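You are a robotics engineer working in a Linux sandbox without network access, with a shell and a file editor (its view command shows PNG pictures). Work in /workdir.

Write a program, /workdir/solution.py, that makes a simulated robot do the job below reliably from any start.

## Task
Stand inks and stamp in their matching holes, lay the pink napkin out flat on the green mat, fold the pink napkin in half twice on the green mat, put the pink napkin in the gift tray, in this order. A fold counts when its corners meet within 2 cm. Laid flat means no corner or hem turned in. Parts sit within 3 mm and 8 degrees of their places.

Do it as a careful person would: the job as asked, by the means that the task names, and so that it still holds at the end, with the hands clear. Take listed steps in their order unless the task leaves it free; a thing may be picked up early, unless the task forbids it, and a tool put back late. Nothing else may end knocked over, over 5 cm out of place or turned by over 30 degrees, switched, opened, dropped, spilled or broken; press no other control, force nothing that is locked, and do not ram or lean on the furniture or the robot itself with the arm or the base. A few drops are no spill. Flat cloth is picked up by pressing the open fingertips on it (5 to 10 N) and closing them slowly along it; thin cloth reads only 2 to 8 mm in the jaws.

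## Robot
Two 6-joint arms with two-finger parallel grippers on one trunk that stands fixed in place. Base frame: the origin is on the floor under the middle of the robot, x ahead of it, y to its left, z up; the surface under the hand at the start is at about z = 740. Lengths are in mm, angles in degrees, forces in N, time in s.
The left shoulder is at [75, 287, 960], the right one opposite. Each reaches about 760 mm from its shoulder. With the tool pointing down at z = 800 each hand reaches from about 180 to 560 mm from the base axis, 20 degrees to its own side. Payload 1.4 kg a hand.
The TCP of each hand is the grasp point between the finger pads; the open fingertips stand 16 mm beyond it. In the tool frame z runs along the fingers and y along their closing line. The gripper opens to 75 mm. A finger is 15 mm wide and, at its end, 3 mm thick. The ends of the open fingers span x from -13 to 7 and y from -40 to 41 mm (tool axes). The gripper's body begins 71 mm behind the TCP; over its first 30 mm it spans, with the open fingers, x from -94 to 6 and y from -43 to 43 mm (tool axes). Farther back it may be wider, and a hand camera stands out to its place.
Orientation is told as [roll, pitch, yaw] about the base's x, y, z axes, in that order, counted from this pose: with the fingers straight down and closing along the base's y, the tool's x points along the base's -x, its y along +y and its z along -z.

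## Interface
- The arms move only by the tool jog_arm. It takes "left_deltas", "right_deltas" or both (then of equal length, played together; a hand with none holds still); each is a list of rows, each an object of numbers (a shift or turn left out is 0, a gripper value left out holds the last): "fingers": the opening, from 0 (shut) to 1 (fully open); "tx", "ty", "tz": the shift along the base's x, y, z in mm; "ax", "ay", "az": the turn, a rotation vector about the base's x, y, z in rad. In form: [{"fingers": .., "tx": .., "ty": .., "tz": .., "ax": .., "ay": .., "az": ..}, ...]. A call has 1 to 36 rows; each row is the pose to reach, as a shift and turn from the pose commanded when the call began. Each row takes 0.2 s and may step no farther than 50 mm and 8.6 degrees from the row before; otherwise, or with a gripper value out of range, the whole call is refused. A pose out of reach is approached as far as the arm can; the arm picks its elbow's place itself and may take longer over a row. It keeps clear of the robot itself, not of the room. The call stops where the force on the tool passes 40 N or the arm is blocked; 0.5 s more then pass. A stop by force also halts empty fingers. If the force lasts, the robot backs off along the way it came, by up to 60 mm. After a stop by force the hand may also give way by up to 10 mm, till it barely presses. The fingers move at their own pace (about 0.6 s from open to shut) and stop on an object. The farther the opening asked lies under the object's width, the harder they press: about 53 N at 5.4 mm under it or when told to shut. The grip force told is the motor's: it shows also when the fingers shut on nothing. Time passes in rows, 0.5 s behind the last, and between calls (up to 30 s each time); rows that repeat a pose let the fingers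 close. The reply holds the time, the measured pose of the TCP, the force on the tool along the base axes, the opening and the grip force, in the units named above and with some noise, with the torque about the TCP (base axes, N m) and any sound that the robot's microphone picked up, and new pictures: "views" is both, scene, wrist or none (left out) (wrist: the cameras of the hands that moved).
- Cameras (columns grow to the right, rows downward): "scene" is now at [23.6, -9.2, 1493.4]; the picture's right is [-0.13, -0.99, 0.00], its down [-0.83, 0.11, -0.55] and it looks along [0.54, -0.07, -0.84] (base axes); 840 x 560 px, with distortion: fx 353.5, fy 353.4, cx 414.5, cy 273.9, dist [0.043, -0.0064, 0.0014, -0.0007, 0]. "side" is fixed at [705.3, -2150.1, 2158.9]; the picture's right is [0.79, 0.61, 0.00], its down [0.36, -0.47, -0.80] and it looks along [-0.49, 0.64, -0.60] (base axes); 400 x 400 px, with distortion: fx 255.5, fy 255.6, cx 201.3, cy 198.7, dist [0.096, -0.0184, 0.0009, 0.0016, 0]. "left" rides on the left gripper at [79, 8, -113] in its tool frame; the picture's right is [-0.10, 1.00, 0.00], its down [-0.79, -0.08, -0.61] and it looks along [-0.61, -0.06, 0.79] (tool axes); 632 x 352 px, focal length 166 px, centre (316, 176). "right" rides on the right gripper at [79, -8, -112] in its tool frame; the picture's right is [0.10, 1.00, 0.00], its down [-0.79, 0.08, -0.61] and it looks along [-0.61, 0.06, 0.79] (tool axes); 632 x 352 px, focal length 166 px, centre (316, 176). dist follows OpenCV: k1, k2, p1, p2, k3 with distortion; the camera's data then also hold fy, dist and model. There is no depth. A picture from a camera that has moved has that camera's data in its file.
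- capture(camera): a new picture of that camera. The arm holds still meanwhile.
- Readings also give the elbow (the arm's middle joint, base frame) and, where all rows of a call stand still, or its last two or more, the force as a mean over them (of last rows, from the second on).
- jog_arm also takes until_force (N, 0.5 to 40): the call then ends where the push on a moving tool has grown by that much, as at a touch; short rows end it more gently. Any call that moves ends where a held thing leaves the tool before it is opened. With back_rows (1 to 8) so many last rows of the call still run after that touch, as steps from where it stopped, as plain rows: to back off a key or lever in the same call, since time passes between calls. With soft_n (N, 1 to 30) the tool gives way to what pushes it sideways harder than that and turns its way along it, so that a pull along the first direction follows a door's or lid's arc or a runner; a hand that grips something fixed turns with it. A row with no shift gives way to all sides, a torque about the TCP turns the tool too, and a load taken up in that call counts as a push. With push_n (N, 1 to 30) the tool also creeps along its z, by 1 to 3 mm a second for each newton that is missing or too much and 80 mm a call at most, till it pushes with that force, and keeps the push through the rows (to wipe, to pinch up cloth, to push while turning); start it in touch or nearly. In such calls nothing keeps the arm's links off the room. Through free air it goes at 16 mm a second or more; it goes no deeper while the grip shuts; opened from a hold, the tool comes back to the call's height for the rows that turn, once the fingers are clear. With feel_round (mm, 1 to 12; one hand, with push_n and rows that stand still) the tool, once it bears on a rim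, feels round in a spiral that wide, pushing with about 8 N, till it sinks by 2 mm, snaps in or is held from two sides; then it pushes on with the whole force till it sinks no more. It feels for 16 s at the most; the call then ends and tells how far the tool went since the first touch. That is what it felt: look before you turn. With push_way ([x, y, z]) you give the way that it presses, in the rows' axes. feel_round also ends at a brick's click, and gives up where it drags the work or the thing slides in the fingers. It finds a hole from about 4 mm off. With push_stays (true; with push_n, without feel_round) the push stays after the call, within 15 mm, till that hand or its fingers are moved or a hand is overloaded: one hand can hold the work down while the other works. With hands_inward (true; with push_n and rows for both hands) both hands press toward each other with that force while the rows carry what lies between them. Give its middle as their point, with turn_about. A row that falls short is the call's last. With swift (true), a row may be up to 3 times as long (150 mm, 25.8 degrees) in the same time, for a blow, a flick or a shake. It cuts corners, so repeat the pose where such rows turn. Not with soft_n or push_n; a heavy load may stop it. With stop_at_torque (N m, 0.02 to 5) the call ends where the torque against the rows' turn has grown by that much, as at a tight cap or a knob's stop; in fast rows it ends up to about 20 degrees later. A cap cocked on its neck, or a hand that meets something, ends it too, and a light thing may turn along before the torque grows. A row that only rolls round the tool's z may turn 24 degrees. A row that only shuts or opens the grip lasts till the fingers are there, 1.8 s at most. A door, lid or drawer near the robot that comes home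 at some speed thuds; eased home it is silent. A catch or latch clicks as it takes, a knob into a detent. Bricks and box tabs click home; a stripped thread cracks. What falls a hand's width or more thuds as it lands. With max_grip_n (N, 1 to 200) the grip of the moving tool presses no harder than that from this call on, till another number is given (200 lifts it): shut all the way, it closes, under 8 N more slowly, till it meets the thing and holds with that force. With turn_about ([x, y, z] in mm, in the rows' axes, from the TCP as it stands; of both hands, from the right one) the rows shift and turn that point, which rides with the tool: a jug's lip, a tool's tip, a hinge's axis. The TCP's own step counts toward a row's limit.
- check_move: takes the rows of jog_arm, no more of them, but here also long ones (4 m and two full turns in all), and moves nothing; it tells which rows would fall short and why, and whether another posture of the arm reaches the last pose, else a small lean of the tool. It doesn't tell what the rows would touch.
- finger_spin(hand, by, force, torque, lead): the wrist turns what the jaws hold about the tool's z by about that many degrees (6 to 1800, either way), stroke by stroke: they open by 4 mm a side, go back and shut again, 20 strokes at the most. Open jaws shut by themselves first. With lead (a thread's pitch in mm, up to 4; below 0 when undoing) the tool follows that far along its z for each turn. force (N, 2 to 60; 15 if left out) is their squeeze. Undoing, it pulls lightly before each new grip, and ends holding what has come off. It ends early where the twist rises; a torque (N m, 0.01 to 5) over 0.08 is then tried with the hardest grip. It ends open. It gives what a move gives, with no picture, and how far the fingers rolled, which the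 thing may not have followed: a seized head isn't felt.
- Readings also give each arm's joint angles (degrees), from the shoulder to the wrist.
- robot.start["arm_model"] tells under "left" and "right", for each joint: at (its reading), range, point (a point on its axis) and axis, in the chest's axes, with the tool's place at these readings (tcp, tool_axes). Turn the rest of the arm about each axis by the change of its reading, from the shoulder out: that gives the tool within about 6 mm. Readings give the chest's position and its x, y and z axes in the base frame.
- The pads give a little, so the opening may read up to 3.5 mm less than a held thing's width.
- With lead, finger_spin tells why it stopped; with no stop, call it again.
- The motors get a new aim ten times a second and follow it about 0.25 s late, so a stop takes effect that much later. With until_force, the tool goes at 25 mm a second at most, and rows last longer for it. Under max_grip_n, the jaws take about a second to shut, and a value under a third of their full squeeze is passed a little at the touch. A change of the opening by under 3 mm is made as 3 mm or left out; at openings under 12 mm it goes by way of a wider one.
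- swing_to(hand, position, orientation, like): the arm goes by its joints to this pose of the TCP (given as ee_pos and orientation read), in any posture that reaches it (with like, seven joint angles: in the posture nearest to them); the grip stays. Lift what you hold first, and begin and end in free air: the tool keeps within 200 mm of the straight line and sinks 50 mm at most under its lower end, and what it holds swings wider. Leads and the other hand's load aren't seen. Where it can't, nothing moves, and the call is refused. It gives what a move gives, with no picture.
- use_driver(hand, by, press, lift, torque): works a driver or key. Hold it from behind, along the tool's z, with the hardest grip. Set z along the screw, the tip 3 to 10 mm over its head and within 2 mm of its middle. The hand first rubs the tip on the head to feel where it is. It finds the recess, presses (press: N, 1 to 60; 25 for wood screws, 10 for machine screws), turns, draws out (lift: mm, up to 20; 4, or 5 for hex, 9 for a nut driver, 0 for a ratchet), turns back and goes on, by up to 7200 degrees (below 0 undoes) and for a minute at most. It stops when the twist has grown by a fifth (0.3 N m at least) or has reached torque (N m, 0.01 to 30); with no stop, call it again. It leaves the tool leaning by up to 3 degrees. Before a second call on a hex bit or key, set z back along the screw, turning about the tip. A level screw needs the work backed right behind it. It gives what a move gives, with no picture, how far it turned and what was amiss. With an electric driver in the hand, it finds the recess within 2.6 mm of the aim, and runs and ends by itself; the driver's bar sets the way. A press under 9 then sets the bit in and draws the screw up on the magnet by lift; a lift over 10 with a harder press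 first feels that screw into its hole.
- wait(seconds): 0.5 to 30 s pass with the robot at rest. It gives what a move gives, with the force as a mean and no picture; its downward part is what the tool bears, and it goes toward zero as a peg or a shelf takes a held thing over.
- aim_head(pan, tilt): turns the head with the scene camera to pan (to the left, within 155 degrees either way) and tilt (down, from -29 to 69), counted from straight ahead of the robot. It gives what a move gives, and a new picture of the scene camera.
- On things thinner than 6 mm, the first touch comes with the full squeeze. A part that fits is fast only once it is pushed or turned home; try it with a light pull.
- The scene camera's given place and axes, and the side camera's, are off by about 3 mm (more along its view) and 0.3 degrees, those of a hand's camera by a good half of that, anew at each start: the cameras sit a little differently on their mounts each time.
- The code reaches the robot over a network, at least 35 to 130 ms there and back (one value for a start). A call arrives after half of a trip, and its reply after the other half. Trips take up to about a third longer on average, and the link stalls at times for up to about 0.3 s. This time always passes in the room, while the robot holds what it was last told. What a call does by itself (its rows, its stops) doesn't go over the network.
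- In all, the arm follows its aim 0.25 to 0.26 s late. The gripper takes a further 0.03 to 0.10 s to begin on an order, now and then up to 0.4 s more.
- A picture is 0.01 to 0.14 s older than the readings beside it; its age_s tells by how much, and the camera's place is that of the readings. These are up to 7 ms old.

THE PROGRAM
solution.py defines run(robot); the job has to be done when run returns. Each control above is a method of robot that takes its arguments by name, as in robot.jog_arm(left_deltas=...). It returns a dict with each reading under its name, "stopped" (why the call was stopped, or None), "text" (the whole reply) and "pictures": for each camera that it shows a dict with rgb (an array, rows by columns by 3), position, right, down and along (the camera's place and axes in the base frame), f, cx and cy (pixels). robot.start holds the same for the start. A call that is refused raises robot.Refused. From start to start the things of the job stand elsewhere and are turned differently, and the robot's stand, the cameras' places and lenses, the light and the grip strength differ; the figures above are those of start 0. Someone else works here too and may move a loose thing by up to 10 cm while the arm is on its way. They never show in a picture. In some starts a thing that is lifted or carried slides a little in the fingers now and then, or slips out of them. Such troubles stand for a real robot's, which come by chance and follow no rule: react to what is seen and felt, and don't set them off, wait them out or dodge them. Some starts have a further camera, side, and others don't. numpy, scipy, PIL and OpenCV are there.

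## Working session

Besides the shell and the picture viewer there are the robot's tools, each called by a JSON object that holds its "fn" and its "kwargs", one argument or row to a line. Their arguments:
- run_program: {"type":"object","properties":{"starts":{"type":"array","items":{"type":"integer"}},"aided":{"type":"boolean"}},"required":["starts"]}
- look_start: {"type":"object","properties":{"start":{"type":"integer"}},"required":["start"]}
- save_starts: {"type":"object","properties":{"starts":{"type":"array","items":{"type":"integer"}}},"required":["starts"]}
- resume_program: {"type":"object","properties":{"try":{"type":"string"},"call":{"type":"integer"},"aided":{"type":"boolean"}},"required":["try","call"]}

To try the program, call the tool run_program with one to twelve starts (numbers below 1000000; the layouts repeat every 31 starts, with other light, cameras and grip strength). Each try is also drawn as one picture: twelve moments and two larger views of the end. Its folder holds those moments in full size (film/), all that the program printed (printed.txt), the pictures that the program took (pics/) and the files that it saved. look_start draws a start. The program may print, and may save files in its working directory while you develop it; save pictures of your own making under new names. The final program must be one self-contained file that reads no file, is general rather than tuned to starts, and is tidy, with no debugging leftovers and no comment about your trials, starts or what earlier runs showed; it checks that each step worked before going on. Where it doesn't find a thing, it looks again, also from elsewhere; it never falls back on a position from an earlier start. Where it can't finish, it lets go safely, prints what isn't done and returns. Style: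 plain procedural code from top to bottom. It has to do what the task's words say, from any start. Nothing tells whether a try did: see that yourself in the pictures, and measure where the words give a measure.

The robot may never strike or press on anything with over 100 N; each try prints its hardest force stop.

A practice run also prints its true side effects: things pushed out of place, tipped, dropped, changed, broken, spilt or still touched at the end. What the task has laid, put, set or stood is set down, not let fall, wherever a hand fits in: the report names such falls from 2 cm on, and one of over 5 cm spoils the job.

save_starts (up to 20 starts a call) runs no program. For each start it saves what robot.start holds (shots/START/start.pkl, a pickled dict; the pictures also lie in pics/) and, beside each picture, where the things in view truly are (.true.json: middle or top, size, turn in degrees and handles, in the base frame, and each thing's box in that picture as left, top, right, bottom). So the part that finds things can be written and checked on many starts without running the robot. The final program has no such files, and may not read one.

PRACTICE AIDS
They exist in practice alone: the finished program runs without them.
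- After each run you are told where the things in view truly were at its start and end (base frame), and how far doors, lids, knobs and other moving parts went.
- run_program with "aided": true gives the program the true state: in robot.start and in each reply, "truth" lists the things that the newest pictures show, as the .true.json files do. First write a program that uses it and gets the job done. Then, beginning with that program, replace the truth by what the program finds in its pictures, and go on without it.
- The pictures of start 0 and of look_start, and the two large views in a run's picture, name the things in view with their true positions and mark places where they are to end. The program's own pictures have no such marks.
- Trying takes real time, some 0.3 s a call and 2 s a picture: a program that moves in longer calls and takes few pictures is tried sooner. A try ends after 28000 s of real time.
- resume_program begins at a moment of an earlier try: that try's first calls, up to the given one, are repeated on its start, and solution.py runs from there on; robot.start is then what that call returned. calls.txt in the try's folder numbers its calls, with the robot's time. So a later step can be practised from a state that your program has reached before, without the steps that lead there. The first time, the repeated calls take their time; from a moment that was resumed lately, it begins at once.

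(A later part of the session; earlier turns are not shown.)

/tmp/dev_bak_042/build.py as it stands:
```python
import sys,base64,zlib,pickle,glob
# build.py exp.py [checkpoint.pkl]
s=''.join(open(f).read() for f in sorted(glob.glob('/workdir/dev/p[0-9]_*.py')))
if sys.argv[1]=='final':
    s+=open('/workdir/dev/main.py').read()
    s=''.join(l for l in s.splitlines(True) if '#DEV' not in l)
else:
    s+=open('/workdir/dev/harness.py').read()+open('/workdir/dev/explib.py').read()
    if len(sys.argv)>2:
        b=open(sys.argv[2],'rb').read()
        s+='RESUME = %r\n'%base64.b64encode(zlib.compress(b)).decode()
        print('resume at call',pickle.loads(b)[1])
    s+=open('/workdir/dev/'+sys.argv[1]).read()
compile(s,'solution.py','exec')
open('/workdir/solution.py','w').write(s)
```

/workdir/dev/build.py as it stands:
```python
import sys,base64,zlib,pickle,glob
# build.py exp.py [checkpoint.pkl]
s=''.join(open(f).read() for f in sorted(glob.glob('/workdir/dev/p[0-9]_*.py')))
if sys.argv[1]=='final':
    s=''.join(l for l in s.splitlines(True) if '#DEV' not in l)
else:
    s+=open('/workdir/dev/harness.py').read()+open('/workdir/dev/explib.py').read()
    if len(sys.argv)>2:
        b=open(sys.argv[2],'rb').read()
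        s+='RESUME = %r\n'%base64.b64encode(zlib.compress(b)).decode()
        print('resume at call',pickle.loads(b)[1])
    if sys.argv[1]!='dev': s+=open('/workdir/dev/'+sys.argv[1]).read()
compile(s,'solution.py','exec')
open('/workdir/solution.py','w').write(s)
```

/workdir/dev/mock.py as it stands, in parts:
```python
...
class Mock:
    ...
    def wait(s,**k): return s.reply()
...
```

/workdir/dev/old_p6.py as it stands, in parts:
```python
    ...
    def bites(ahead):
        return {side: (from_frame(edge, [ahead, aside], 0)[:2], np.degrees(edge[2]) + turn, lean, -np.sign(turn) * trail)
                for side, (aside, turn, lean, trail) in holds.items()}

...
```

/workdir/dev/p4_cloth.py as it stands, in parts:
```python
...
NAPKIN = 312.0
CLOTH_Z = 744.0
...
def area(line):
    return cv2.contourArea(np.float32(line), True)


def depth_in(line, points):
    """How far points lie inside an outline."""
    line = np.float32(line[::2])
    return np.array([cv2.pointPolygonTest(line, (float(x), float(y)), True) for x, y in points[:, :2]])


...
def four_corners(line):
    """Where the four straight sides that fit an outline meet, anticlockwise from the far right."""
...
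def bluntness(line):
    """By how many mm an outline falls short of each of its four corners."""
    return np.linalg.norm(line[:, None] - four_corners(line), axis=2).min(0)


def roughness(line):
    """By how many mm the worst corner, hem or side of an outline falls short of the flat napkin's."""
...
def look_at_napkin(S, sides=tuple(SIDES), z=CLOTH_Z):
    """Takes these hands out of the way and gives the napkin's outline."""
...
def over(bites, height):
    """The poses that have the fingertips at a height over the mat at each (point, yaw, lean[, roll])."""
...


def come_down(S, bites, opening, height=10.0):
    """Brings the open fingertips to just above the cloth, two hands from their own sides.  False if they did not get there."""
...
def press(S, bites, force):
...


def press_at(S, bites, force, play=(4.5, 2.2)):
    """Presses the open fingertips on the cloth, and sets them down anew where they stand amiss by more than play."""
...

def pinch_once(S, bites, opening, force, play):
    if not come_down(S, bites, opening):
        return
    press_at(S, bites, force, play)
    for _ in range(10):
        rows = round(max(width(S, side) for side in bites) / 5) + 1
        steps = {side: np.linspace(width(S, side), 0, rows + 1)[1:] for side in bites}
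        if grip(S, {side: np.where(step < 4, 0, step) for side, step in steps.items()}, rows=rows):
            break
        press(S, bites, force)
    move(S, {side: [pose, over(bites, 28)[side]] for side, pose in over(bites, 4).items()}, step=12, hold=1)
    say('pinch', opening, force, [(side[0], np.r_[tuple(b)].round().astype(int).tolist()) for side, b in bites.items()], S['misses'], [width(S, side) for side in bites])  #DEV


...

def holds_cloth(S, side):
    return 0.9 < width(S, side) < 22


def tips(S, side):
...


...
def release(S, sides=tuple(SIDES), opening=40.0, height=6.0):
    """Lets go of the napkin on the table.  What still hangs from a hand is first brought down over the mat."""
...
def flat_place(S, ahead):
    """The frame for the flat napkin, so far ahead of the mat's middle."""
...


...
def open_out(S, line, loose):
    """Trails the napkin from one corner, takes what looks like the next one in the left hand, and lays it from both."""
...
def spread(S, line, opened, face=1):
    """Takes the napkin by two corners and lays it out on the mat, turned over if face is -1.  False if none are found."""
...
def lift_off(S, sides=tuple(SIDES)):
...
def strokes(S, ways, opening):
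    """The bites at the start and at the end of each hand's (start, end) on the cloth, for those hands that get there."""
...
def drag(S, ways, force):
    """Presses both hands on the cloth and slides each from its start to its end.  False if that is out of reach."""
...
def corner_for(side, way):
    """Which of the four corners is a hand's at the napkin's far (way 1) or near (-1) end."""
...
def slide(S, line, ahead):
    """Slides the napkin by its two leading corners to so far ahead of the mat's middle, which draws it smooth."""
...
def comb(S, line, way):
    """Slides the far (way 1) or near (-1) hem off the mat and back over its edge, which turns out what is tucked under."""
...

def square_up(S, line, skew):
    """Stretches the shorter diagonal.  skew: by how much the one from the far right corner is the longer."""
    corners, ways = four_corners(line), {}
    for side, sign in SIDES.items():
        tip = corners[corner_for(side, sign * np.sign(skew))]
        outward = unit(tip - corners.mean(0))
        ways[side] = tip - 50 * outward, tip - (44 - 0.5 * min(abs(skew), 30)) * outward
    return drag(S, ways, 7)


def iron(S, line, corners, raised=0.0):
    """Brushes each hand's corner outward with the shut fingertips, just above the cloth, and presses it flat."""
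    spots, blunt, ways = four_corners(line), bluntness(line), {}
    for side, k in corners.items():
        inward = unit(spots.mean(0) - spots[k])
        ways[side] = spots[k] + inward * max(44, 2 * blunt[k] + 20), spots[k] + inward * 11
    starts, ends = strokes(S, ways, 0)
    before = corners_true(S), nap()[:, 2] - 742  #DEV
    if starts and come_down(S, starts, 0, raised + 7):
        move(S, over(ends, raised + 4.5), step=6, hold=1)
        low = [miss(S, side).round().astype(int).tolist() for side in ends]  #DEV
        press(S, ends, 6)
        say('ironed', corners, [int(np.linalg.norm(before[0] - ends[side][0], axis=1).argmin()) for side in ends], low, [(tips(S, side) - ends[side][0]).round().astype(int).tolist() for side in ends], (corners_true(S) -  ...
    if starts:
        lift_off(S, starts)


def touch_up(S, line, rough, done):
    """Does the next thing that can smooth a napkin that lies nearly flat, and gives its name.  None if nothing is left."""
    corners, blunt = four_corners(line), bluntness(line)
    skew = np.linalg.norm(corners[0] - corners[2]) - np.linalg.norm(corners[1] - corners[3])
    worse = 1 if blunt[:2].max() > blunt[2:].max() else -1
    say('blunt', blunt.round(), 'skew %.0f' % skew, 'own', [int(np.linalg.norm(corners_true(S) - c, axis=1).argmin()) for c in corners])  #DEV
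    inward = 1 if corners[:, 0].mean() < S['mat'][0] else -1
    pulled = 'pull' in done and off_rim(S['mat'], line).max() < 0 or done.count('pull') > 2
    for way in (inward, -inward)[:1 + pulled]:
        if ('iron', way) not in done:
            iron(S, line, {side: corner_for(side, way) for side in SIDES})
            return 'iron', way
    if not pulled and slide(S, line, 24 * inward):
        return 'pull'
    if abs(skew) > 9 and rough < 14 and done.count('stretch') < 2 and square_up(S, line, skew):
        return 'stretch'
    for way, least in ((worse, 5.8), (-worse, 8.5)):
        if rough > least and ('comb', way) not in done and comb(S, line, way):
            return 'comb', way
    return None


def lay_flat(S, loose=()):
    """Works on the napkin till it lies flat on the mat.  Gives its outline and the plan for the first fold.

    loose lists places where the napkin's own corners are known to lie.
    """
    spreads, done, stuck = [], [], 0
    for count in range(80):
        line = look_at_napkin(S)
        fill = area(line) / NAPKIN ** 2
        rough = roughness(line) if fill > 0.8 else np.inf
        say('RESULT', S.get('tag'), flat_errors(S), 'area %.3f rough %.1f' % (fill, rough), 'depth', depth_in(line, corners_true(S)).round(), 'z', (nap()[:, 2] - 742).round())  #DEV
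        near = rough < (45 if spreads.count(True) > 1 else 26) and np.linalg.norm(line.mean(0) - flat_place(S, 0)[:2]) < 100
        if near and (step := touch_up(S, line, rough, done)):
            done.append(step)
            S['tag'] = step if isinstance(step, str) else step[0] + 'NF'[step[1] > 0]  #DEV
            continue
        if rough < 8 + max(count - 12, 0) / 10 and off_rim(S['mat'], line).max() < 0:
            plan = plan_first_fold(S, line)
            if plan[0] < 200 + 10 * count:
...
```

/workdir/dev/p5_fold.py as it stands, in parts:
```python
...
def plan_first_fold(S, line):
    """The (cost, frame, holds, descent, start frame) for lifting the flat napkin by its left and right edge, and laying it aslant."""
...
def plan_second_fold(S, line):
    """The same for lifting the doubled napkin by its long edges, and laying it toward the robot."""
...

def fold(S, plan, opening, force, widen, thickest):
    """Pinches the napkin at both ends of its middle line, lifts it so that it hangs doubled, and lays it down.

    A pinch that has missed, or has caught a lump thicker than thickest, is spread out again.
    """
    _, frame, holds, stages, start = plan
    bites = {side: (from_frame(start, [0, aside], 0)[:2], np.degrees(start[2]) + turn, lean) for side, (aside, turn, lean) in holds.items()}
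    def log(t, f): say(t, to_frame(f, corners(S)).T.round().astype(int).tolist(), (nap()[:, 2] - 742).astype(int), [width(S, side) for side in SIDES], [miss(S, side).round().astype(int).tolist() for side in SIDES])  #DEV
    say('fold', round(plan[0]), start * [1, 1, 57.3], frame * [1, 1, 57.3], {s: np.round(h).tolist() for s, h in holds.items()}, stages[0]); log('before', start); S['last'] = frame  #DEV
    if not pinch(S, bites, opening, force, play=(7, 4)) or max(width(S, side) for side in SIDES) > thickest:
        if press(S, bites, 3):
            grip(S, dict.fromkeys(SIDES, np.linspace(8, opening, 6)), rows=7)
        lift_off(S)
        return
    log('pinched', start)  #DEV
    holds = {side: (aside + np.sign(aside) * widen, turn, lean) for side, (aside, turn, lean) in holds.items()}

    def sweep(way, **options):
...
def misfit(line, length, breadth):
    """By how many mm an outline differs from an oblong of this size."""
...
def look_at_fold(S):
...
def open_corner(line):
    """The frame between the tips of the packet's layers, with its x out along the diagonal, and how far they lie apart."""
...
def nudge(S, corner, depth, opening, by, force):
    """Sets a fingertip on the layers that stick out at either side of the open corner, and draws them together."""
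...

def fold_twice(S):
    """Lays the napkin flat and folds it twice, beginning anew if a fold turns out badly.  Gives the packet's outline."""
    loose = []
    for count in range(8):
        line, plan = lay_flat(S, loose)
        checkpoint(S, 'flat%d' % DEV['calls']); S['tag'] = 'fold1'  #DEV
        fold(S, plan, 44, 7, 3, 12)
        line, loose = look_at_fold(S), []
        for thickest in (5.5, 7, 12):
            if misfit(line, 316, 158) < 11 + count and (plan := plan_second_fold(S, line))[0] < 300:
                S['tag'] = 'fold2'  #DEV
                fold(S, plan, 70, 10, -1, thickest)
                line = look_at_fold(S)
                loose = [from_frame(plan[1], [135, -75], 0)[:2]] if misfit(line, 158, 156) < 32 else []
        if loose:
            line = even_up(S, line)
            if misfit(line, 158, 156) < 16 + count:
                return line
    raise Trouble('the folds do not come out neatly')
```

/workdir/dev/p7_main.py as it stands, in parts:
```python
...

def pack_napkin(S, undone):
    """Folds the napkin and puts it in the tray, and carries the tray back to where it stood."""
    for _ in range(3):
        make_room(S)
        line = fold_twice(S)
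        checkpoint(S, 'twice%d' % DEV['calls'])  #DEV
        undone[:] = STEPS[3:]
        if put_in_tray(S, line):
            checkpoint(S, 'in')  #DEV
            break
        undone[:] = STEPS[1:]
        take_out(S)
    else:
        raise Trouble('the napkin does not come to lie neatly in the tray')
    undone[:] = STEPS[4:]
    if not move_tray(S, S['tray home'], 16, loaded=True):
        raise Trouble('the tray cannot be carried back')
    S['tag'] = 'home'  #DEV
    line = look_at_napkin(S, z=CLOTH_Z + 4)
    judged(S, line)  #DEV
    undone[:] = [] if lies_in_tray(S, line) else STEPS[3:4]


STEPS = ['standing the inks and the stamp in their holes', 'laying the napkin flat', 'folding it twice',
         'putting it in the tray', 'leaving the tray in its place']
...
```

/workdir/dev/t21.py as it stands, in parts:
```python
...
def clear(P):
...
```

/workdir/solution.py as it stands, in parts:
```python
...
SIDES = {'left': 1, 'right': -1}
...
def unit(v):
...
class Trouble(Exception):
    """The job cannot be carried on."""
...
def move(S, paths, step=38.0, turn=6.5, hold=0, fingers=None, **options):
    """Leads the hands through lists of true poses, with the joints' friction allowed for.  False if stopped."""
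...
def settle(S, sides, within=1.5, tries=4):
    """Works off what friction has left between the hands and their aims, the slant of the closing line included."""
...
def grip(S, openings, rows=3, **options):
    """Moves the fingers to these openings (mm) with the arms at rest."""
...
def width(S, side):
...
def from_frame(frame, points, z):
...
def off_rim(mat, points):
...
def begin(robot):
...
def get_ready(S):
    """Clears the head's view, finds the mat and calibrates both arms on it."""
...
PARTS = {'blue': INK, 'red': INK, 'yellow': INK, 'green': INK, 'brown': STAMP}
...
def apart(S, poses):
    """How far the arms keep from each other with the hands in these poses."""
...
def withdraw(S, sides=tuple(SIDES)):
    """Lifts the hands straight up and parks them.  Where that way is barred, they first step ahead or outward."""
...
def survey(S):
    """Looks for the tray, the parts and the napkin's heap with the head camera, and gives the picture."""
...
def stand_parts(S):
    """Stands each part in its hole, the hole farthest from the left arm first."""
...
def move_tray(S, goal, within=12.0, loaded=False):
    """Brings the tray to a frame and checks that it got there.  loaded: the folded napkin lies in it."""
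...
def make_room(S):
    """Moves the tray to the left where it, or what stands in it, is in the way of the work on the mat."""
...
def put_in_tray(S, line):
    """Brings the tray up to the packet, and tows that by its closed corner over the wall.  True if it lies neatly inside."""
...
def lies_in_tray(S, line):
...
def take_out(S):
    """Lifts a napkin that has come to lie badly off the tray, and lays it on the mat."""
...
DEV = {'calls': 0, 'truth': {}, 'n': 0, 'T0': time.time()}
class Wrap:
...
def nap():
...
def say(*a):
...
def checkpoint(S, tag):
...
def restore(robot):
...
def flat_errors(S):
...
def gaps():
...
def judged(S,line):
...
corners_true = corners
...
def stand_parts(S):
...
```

```bash
cd /workdir/dev; sed -n '/^def send/,/^def hand_picture/p' p1_base.py | head -130; sed -n '/^def begin/,$p' p1_base.py; cat mock.py
```

```text
def send(S, plans, fingers=None, **options):
    """Plays rows of commanded joint angles, one list for each side, and keeps track of the command."""
    count = len(next(iter(plans.values())))
    for first in range(0, count, 36):
        rows = {}
        for side, plan in plans.items():
            p0, R0 = forward(side, S['command'][side])
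            rows[side + '_deltas'] = []
            for k in range(first, min(first + 36, count)):
                p, R = forward(side, plan[k])
                row = dict(zip(('tx', 'ty', 'tz', 'ax', 'ay', 'az'), map(float, np.r_[p - p0, rotvec(R @ R0.T)])))
                if fingers and side in fingers:
                    openings = np.atleast_1d(fingers[side])
                    row['fingers'] = float(np.clip(openings[min(k, len(openings) - 1)] / 75, 0, 1))
                rows[side + '_deltas'].append(row)
        if first + 36 < count:
            S['reply'] = S['robot'].jog_arm(**rows, **dict(options, views='none'))
        else:
            S['reply'] = S['robot'].jog_arm(**rows, **dict({'views': 'none'}, **options))
        for side, plan in plans.items():
            S['command'][side] = plan[min(first + 36, count) - 1]
        if S['reply']['stopped']:
            print('stopped:', S['reply']['stopped'])
            for side in plans:
                S['command'][side] = joints_read(S, side)
                S['aim'][side] = hand(S, side)
            return False
        if 'out of reach' in S['reply']['text']:
            for side in plans:
                start_afresh(S, side)
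            return False
    return True


def start_afresh(S, side):
    """Makes the command known again, after the robot has changed it by itself, by swinging to where the hand is."""
    reply = S['reply']
    S['command'][side] = joints_read(S, side)
    try:
        S['reply'] = S['robot'].swing_to(hand=side, position=list(reply[side + '_ee_pos']), like=list(reply[side + '_joint angles']),
                                         orientation=list(reply[side + '_orientation']))
        S['astray'].discard(side)
    except S['robot'].Refused:
        S['astray'].add(side)
        say('swing refused', side)  #DEV
    S['aim'][side] = hand(S, side)


def between(a, b, share):
    return a[0] + (b[0] - a[0]) * share, rot(rotvec(b[1] @ a[1].T) * share) @ a[1]


def move(S, paths, step=38.0, turn=6.5, hold=0, fingers=None, **options):
    """Leads the hands through lists of true poses, with the joints' friction allowed for.  False if stopped."""
    paths = {side: [S['aim'][side]] + (path if isinstance(path, list) else [path]) for side, path in paths.items()}
    poses = {side: [] for side in paths}
    for k in range(len(next(iter(paths.values()))) - 1):
        need = max(max(np.linalg.norm(path[k + 1][0] - path[k][0]) / step,
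                       np.degrees(np.linalg.norm(rotvec(path[k + 1][1] @ path[k][1].T))) / turn) for path in paths.values())
        count = max(1, int(np.ceil(need - 1e-6)))
        for side, path in paths.items():
            poses[side] += [between(path[k], path[k + 1], (i + 1) / count) for i in range(count)]
    plans = {}
    for side, path in paths.items():
        last = joints_read(S, side)
        lead = S['command'][side] - last
        plans[side] = []
        angles = [np.clip(joints_for(S, side, *pose), JOINT_LOW, JOINT_HIGH) for pose in poses[side]]
        for q, after in zip(angles, angles[1:] + angles[-1:]):
            limit = friction(q)
            lead = np.clip(lead + np.clip(5 * (q - last), -0.7 * limit, 0.7 * limit), -limit, limit)
            plans[side].append(q + lead + JOINT_LAG * (after - q))
            last = q
        plans[side] += plans[side][-1:] * hold
        S['aim'][side] = path[-1]
    return send(S, in_small_steps(S, plans), fingers, **options)


def in_small_steps(S, plans):
    """Splits any row that is longer than the robot accepts."""
    def too_long(side, rows):
        poses = [forward(side, q) for q in rows]
        return any(np.linalg.norm(p1 - p0) > 48.5 or np.degrees(np.linalg.norm(rotvec(R1 @ R0.T))) > 8.3
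                   for (p0, R0), (p1, R1) in zip(poses, poses[1:]))

    result = {side: [S['command'][side]] for side in plans}
    for k in range(len(next(iter(plans.values())))):
        count = 2
        while any(too_long(side, np.linspace(result[side][-1], plan[k], count)) for side, plan in plans.items()):
            count += 1
        for side, plan in plans.items():
            result[side] += list(np.linspace(result[side][-1], plan[k], count)[1:])
    return {side: rows[1:] for side, rows in result.items()}


def miss(S, side):
    """How far the fingertips are from where they are meant to be."""
    (p, R), (p_aim, R_aim) = hand(S, side), S['aim'][side]
    return p + TIP * R[:, 2] - p_aim - TIP * R_aim[:, 2]


def settle(S, sides, within=1.5, tries=4):
    """Works off what friction has left between the hands and their aims, the slant of the closing line included."""
    for _ in range(tries):
        plans = {}
        for side in sides:
            slant = np.degrees(hand(S, side)[1][2, 1] - S['aim'][side][1][2, 1])
            if max(np.linalg.norm(miss(S, side)), 4 * abs(slant)) > within:
                goal, q = joints_for(S, side, *S['aim'][side]), joints_read(S, side)
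                error = goal - joints_now(S, side)
                way, lead = np.sign(error), S['command'][side] - q
                wanted = q + error + way * np.clip(way * lead, 0.65 * friction(q), friction(q) + np.radians(1.5))
                plans[side] = [np.where(np.abs(error) > np.radians(0.08), wanted, S['command'][side])] * 2
        if not plans or not send(S, in_small_steps(S, plans)):
            break


def tips_at(point, R):
    """The pose that puts the fingertips at a point."""
    return np.asarray(point, float) - TIP * R[:, 2], R


def reaching(S, side, point, yaw=None, lean=10, spare=10, roll=0):
    """Yaw and lean, as near to the wished ones as reach allows, for the fingertips at a point; None if too far."""
    bearing = heading(point[:2] - arm_base(side))
    yaw = bearing if yaw is None else bearing + wrap(yaw - bearing)
    options = [(extra + 45 * share * abs(yaw - bearing) / 30, yaw + share * (bearing - yaw), lean + extra)
               for share in np.linspace(0, 1, 6) for extra in range(0, 90 - int(lean), 3)]
    for _, turned, leaned in sorted(options):
        if margin(S, side, *tips_at(point, tool(turned, leaned, roll))) > spare:
def begin(robot):
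    S = {'robot': robot, 'reply': robot.start, 'head error': np.zeros(6), 'mount': {}, 'white': {}, 'astray': set(),
         'model': {side: np.zeros(15) for side in SIDES}, 'sightings': {side: [] for side in SIDES}, 'let go at': [],
         'dice': np.random.default_rng(0)}
    S['command'] = {side: joints_read(S, side) for side in SIDES}
    S['aim'] = {side: hand(S, side) for side in SIDES}
    return S


def get_ready(S):
    """Clears the head's view, finds the mat and calibrates both arms on it."""
    park(S)
    for pan, tilt in ((0, 58), (0, 52), (10, 60), (-10, 60)):
        S['reply'] = S['robot'].aim_head(pan=pan, tilt=tilt)
        pic = S['reply']['pictures']['scene']
        found = find_mat(dict(pic, position=np.array(pic['position'], float)))
        if found:
            break
    else:
        raise Trouble('the green mat is not in view')
    S['mat'], S['head error'] = found
    S['white']['head'] = table_white(pic, S['mat'])
    for side in SIDES:
        calibrate(S, side)
        park(S, [side])

# mock.py checkpoint.pkl head pictures...  : runs solution.py on a perfect robot that shows these pictures in turn
import sys,pickle,base64,zlib,os,numpy as np
src=open('/workdir/solution.py').read();G={};exec(compile(src,'solution.py','exec'),G)
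ck=open(sys.argv[1],'rb').read();G['RESUME']=base64.b64encode(zlib.compress(ck)).decode();S0=pickle.loads(ck)[0]
pics=[pickle.load(open(f,'rb'))[0] for f in sys.argv[2:]];os.chdir('/tmp/x')
Rot=G['Rotation'];DOWN=G['DOWN']
class Mock:
    Refused=ValueError
    def __init__(s):
        s.pose={k:G['forward'](k,S0['command'][k]) for k in ('left','right')};s.w=dict(left=75,right=75);s.t=0;s.start=s.reply()
    def reply(s):
        r={'t':s.t,'stopped':None,'text':'t: 0','pictures':{k:s.pic(k) for k in s.pose}}
        for k,(p,R) in s.pose.items():
            r[k+'_ee_pos']=list(p);r[k+'_orientation']=list(Rot.from_matrix(R@DOWN).as_euler('xyz',degrees=True));r[k+'_width']=s.w[k];r[k+'_force']=[0,0,0];r[k+"_joint angles"]=[0]*7
        return r
    def pic(s,k):
        p,R=s.pose[k];A=R@np.array([[0,1,0],[-.79,0,-.61],[-.61,0,.79]]).T
        return dict(rgb=np.zeros((352,632,3),np.uint8),position=p+R@[79,0,-112],right=A[:,0],down=A[:,1],along=A[:,2],f=166,cx=316,cy=176)
    def swing_to(s,**k): return s.reply()
    def jog_arm(s,**k):
        for side in s.pose:
            rows=k.get(side+'_deltas')
            if not rows: continue
            p0,R0=last=s.pose[side];assert len(rows)<=36
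            for r in rows:
                p=p0+[r.get(a,0) for a in('tx','ty','tz')];R=G['rot']([r.get(a,0) for a in('ax','ay','az')])@R0
                assert np.linalg.norm(p-last[0])<=(150 if k.get("swift") else 50) and np.degrees(np.linalg.norm(G['rotvec'](R@last[1].T)))<=(25.8 if k.get("swift") else 8.6)
                last=p,R
                if 'fingers' in r: s.w[side]=max(75*r['fingers'],1.5)
            s.pose[side]=last;n=len(rows)
            if os.environ.get('V'): print('   ',side,n,(p+16*R[:,2]).round(),np.degrees(G['inverse'](side,p,R)).round(),s.w[side])
        s.t+=0.2*n+0.6;return s.reply()
    def wait(s,**k): return s.reply()
    def aim_head(s,**k): return s.capture()
    def capture(s,**k):
        r=s.reply();r['pictures']={'scene':G['nudged'](pics.pop(0) if len(pics)>1 else pics[0],-S0['head error'])};return r
G['run'](Mock())
```

```bash
cd /workdir/dev; mkdir -p old095; cp p*.py old095/; python3 - <<'E'
import re
def sub(f,a,b):
    s=open(f).read();assert s.count(a)==1,(f,a[:50],s.count(a));open(f,'w').write(s.replace(a,b))
def cut(f,a,b,new):
    s=open(f).read();i=s.index(a);j=s.index(b,i) if b else len(s);open(f,'w').write(s[:i]+new+s[j:])
f='p4_cloth.py'
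cut(f,'def pinch_once','def holds_cloth','''def close_slowly(S, bites, opening, force=0):
    """Closes the fingers along the cloth.  Where a stop halts them, they press anew with this force and go on."""
    for _ in range(10):
        rows = max(round((max(width(S, side) for side in bites) - opening) / 5), 0) + 1
        steps = {side: np.linspace(width(S, side), opening, rows + 1)[1:] for side in bites}
        if grip(S, {side: np.where(step < 4, 0, step) for side, step in steps.items()}, rows=rows):
            return
        if force:
            press(S, bites, force)


def pinch_once(S, bites, opening, force, play, doubled=False):
    """Doubled cloth is only gathered under pressure, and gripped without, so that its layers do not slide apart."""
    if not come_down(S, bites, opening):
        return
    press_at(S, bites, force, play)
    close_slowly(S, bites, 28 if doubled else 0, force)
    if doubled:
        move(S, over(bites, 14), hold=2)
        move(S, over(bites, 5), hold=1)
        settle(S, bites, 1.5, 2)
        close_slowly(S, bites, 0)
    move(S, {side: [pose, over(bites, 28)[side]] for side, pose in over(bites, 5 if doubled else 4).items()}, step=12, hold=1)
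    say('pinch', opening, force, [(side[0], np.r_[tuple(b)].round().astype(int).tolist()) for side, b in bites.items()], S['misses'], [width(S, side) for side in bites])  #DEV


def pinch(S, bites, opening, force, middle=None, play=(4.5, 2.2), doubled=False):
    """Presses the open fingertips on the cloth at each (point, yaw, lean), shuts them and lifts a little.

    A hand that comes up empty tries again wider and harder, and a little nearer to the middle if that is given.
    """
    pinch_once(S, bites, opening, force, play, doubled)
    again = {side: (xy if middle is None else xy + 9 * unit(middle - xy), *angles)
             for side, (xy, *angles) in bites.items() if not holds_cloth(S, side)}
    if again:
        pinch_once(S, again, min(opening + 10, 74), force + 4, play)
    return all(holds_cloth(S, side) for side in bites)


''')
cut(f,'def square_up','def iron','')
cut(f,'def touch_up',None,'''def touch_up(S, line, rough, done):
    """Does the next thing that can smooth a napkin that lies nearly flat, and gives its name.  None if nothing is left."""
    corners, blunt = four_corners(line), bluntness(line)
    worse = 1 if blunt[:2].max() > blunt[2:].max() else -1
    say('blunt', blunt.round(), 'own', [int(np.linalg.norm(corners_true(S) - c, axis=1).argmin()) for c in corners])  #DEV
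    inward = 1 if corners[:, 0].mean() < S['mat'][0] else -1
    pulled = 'pull' in done and off_rim(S['mat'], line).max() < 0 or done.count('pull') > 2
    for way in (inward, -inward)[:1 + pulled]:
        if ('iron', way) not in done:
            iron(S, line, {side: corner_for(side, way) for side in SIDES})
            return 'iron', way
    if not pulled and slide(S, line, 24 * inward):
        return 'pull'
    for way, least in ((worse, 7.2), (-worse, 8.5)):
        if rough > least and ('comb', way) not in done and comb(S, line, way):
            return 'comb', way
    return None


def haste(S):
    """0 while there is plenty of time, and 1 when the work on the napkin has to come to an end."""
    return max(S['reply']['t'] - 1200, 0) / 1200


def lay_flat(S, loose=()):
    """Works on the napkin till it lies flat on the mat.  Gives its outline and the plan for the first fold.

    loose lists places where the napkin's own corners are known to lie.
    A corner that stays tucked under is brought to the top by turning the napkin over.
    """
    spreads, done = [], []
    while haste(S) < 1:
        line = look_at_napkin(S)
        fill = area(line) / NAPKIN ** 2
        rough = roughness(line) if fill > 0.8 else np.inf
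        say('RESULT', S.get('tag'), flat_errors(S), 'area %.3f rough %.1f' % (fill, rough), 'depth', depth_in(line, corners_true(S)).round(), 'z', (nap()[:, 2] - 742).round())  #DEV
        near = rough < (45 if spreads.count(True) > 1 else 26) and np.linalg.norm(line.mean(0) - flat_place(S, 0)[:2]) < 100
        if near and (step := touch_up(S, line, rough, done)):
            done.append(step)
            S['tag'] = step if isinstance(step, str) else step[0] + 'NF'[step[1] > 0]  #DEV
            continue
        if rough < 8 + 14 * haste(S) ** 2 and off_rim(S['mat'], line).max() < 0:
            plan = plan_first_fold(S, line)
            if plan[0] < 260 + 500 * haste(S):
                return line, plan
        face = -1 if done and 8 < rough < 26 else 1
        if face < 0:
            S['let go at'] = []
        if (fill > 0.8 or fill > 0.45 and spreads.count(False) < 3) and len(spreads) < 6 and spread(S, line, fill > 0.8, face):
            spreads = spreads + [bool(fill > 0.8)] if face > 0 else []
            S['tag'] = 'flip' if face < 0 else 'spread' if spreads[-1] else 'hang'  #DEV
        else:
            open_out(S, line, loose)
            spreads, loose = [], ()
            S['tag'] = 'open'  #DEV
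        done = []
        release(S)
    raise Trouble('the napkin does not come to lie flat')
''')
f='p5_fold.py'
sub(f,'def fold(S, plan, opening, force, widen, thickest):','def fold(S, plan, opening, force, widen, thickest, doubled=False):')
sub(f,'play=(7, 4))','play=(7, 4), doubled=doubled)')
cut(f,'def fold_twice',None,'''def even_up(S, line):
    """Draws the layers together where they fan out at the packet's open corner.  Gives the new outline."""
    for least in (12, 18):
        corner, gap = open_corner(line)
        if gap > least:
            gap = min(gap, 40)
            nudge(S, corner, 13, gap + 11, max(0.9 * (gap - 4), 8), 10)
            line = look_at_napkin(S, z=CLOTH_Z + 2)
            S['tag'] = 'nudged%d>%d' % (gap, open_corner(line)[1]); judged(S, line)  #DEV
    return line


def fold_twice(S):
    """Lays the napkin flat and folds it twice, beginning anew if a fold turns out badly.  Gives the packet's outline."""
    loose = []
    while True:
        line, plan = lay_flat(S, loose)
        checkpoint(S, 'flat%d' % DEV['calls']); S['tag'] = 'fold1'  #DEV
        fold(S, plan, 44, 7, 3, 12)
        line, loose = look_at_fold(S), []
        for thickest in (5.5, 7, 12):
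            if misfit(line, 316, 158) < 11 + 14 * haste(S) ** 2 and (plan := plan_second_fold(S, line))[0] < 300:
                S['tag'] = 'fold2'  #DEV
                fold(S, plan, 70, 10, -1, thickest, doubled=True)
                line = look_at_fold(S)
                loose = [from_frame(plan[1], [135, -75], 0)[:2]] if misfit(line, 158, 156) < 32 else []
        if loose:
            line = even_up(S, line)
            if misfit(line, 158, 156) < 16 + 24 * haste(S) ** 2:
                return line
''')
f='p7_main.py'
cut(f,'def pack_napkin',None,'''STEPS = ['standing the inks and the stamp in their holes', 'laying the napkin flat', 'folding it twice', 'putting it in the tray']


def pack_napkin(S, undone):
    """Folds the napkin and puts it in the tray, and strikes these steps off the list of what is undone."""
    for _ in range(3):
        make_room(S)
        line = fold_twice(S)
        checkpoint(S, 'twice%d' % DEV['calls'])  #DEV
        undone[:] = STEPS[3:]
        if put_in_tray(S, line):
            undone.clear()
            return
        if haste(S) > 0.7:
            break
        undone[:] = STEPS[1:]
        take_out(S)
    raise Trouble('the napkin does not come to lie neatly in the tray')


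def finish(S, undone):
    """Carries the tray back to where it stood, and checks that the parts and the napkin are still in their places."""
    if not move_tray(S, S['tray home'], 16, loaded=True):
        undone.append('carrying the tray back')
    survey(S)
    if len(S['placed']) < len(PARTS) and STEPS[0] not in undone:
        undone.insert(0, STEPS[0])
    S['tag'] = 'home'  #DEV
    if STEPS[3] not in undone and not lies_in_tray(S, look_at_napkin(S, z=CLOTH_Z + 4)):
        undone.append(STEPS[3])
    judged(S, look_at_napkin(S, z=CLOTH_Z + 4))  #DEV


def let_go_safely(S, trouble):
    print('Trouble:', trouble)
    release(S, [side for side in SIDES if 'tray' in S and holds_cloth(S, side)])
    withdraw(S)


def run(robot):
    robot = Wrap(robot)  #DEV
    S = begin(robot)
    undone = list(STEPS)
    try:
        get_ready(S)
        stand_parts(S)
        checkpoint(S, 'parts')  #DEV
        undone.pop(0)
        pack_napkin(S, undone)
    except (Trouble, robot.Refused) as trouble:
        let_go_safely(S, trouble)
    except Exception: print(traceback.format_exc() + ' \\n' * 1100); return  #DEV
    try:
        if 'tray home' in S:
            finish(S, undone)
    except (Trouble, robot.Refused) as trouble:
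        undone.append('the last check')
        let_go_safely(S, trouble)
    except Exception: print(traceback.format_exc() + ' \\n' * 1100); return  #DEV
    withdraw(S)
    print('Not done: ' + '; '.join(undone) if undone else 'Done.')
    print(' \\n' * 1100)  #DEV
''')
E
cat > exp69.py <<'E'
DEV['limit']=1900
RNG=np.random.default_rng()
def pick(o): return o[RNG.integers(len(o))]
def zs(): return (nap()[:,2]-742).round().astype(int)
def treat(S,line,k,own):
    C=four_corners(line);side='right' if k in (0,3) else 'left';other='left' if side=='right' else 'right'
    inw=lambda j:unit(C.mean(0)-C[j]);v=pick([(20,6),(20,6),(20,22),(0,22),'wipe'])
    z0=zs()[own];d0=depth_in(line,corners(S))[own];zp=None
    if v=='wipe':
        if not drag(S,{side:(C[k]+46*inw(k),C[k]+3*inw(k)),other:(C[k-2]+46*inw(k-2),C[k-2]+3*inw(k-2))},5): return False
    else:
        st,en=strokes(S,{side:(C[k]+max(44,2*bluntness(line)[k]+20)*inw(k),C[k]+10*inw(k))},8)
        if not st or not come_down(S,st,8,8): return False
        move(S,over(en,6),step=6,hold=1);settle(S,en,2,2);press(S,en,v[1]);zp=zs()[own],(tips(S,side)-corners(S)[own]).round()
        if v[0]: S['reply']=S['robot'].wait(seconds=v[0])
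        lift_off(S,en)
    say('EAR',v,'c',own,'d %d z'%d0,z0,'pressed',zp,'after',zs()[own]);return True
_touch_up=touch_up
def touch_up(S,line,rough,done):
    C=four_corners(line);own=[int(np.linalg.norm(corners(S)-c,axis=1).argmin()) for c in C];z=zs()[own]
    if 'pull' in done and z.max()>=6 and done.count('ear')<5 and rough<22:
        k=pick(np.flatnonzero(z>=6))
        if treat(S,line,int(k),own[k]): return 'ear'
    return _touch_up(S,line,rough,done)
_even_up=even_up
def even_up(S,line):
    line=_even_up(S,line)
    if zs().max()>=6:
        fr,_=open_corner(line);spot=from_frame(fr,[-10,0],0)[:2]
        for side in ('right','left'):
            st,en=strokes(S,{side:(spot,spot)},8)
            if st and come_down(S,st,8,16):
                a=zs(),gaps().max();press(S,st,8);b=zs();S['reply']=S['robot'].wait(seconds=20);lift_off(S,st)
                say('PACKET PRESS',a,b,zs(),gaps().max());line=look_at_napkin(S,z=CLOTH_Z+2);break
    return line
E
R=/workdir/runs/082_start3; python3 build.py exp69.py && python3 -m pyflakes /workdir/solution.py 2>&1 | head; cat > exp70.py <<'E'
exec(open('/workdir/dev/exp69.py').read())
def run(robot):
    S=restore(robot);undone=STEPS[1:]
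    DEV['truth']['pink napkin']['own_corners'][0][2]=752
    try:
        line=fold_twice(S);print('ok');finish(S,undone);print(undone)
    except Trouble as t: let_go_safely(S,t)
E
python3 build.py exp70.py $R/ck_flat438.pkl && timeout 100 python3 mock.py $R/ck_flat438.pkl $R/p438_head_pull.pkl $R/p438_head_pull.pkl $R/p438_head_pull.pkl $R/p438_head_pull.pkl $R/p438_head_pull.pkl $R/p438_head_pull.pkl $R/p438_head_pull.pkl $R/p438_head_pull.pkl $R/p438_head_pull.pkl $R/p475_head_fold1.pkl $R/p513_head_fold2.pkl 2>&1 | grep -E "EAR|JUDGE|PACKET|Error|Trace|line |ok|Trouble|^\['" | cut -c1-150 | head -30
```

```text
python3.13: No module named pyflakes
resume at call 438
[473 57s r0] EAR wipe c 0 d -2 z 10 pressed None after 10
[485 80s r1] EAR wipe c 0 d -2 z 10 pressed None after 10
[499 103s r1] EAR (20, 22) c 0 d -2 z 10 pressed (np.int64(10), array([-140.,   31.])) after 10
[513 126s r1] EAR (20, 22) c 0 d -2 z 10 pressed (np.int64(10), array([-140.,   31.])) after 10
[527 149s r1] EAR (20, 22) c 0 d -2 z 10 pressed (np.int64(10), array([-140.,   31.])) after 10
[570 229s r7] JUDGE fold1 [315 310 317 308 440 443] rect [160 165] area 159 sides [166 161 155 158] [[109, 343, 124, -100], [232, 20, -209, 6]] [10  5
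Trouble: the napkin does not come to lie flat
```

```bash
cd /workdir/dev; sed -i 's/(20,22),(0,22)/(20,18),(0,18)/' exp69.py; R=/workdir/runs/082_start3; cat > exp70.py <<'E'
exec(open('/workdir/dev/exp69.py').read())
def run(robot):
    S=restore(robot);undone=STEPS[1:]
    DEV['truth']['pink napkin']['own_corners'][0][2]=752
    line=look_at_napkin(S);plan=plan_second_fold(S,line);fold(S, plan, 70, 10, -1, 12, doubled=True)
    line=look_at_napkin(S);print(open_corner(line));line=even_up(S,line);print('ok');finish(S,undone);print(undone)
E
python3 build.py exp70.py $R/ck_flat438.pkl && timeout 200 python3 mock.py $R/ck_flat438.pkl $R/p475_head_fold1.pkl $R/p513_head_fold2.pkl 2>&1 | grep -E "EAR|JUDGE|PACKET|Error|Trace|line |ok|Trouble|^\['|pinch|nudg|array" | cut -c1-150 | head -30; python3 build.py exp69.py
```

```text
resume at call 438
[463 48s r0] pinch 70 10 [('l', [419, 49, -43, 36]), ('r', [503, -31, 137, 12])] [[[-75, -6], [7, 45]], [[-26, -1], [11, 33]], [[-9, -1], [7, 26]], [[
[463 48s r0] pinched [[214, -11, -226, 2], [-45, -266, -33, 178]] [10  5  1  1] [1.5, 1.5] [[6, -4, 13], [7, 2, 19]]
(array([ 485.9, -136.7,   -1.1]), np.float64(25.052691546396623))
[489 95s r1] nudging right [ 479.5 -125.4  -60.5    3. ] [[[0, -45]], [[3, -15]], [[1, -4]], [[-2, -1]]] [-16.8  -7.6 -17.4] [315 310 317 308 440 443]
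[490 97s r1] nudged 17.10526915463966 [315 310 317 308 440 443]
[493 102s r1] JUDGE nudged25>25 [315 310 317 308 440 443] rect [160 165] area 159 sides [166 161 155 158] [[229, 289, -24, -74], [206, -103, -155, 151
[509 129s r1] nudging right [ 479.1 -124.7  -60.5    3. ] [[[0, -45]], [[3, -15]], [[1, -4]], [[-2, -1]]] [-16.8  -7.7 -17.4] [315 310 317 308 440 443
[510 131s r1] nudged 17.119341578999144 [315 310 317 308 440 443]
[513 136s r1] nudged25>25 open 0.97 top 750.0 [[639, 133, 752], [644, -182, 747], [327, -178, 743], [331, 132, 743]] 
[513 136s r1] JUDGE nudged25>25 [315 310 317 308 440 443] rect [160 165] area 159 sides [166 161 155 158] [[229, 289, -24, -74], [206, -103, -155, 151
[522 148s r1] PACKET PRESS (array([10,  5,  1,  1]), np.int64(443)) [10  5  1  1] [10  5  1  1] 443
[524 152s r1] nudged25>25 open 0.97 top 750.0 [[639, 133, 752], [644, -182, 747], [327, -178, 743], [331, 132, 743]] 
ok
[595 257s r4] JUDGE home [315 310 317 308 440 443] rect [160 165] area 158 sides [166 160 154 157] [[229, 289, -24, -74], [206, -103, -155, 151]] [10 
['laying the napkin flat', 'folding it twice', 'putting it in the tray', 'carrying the tray back']
```

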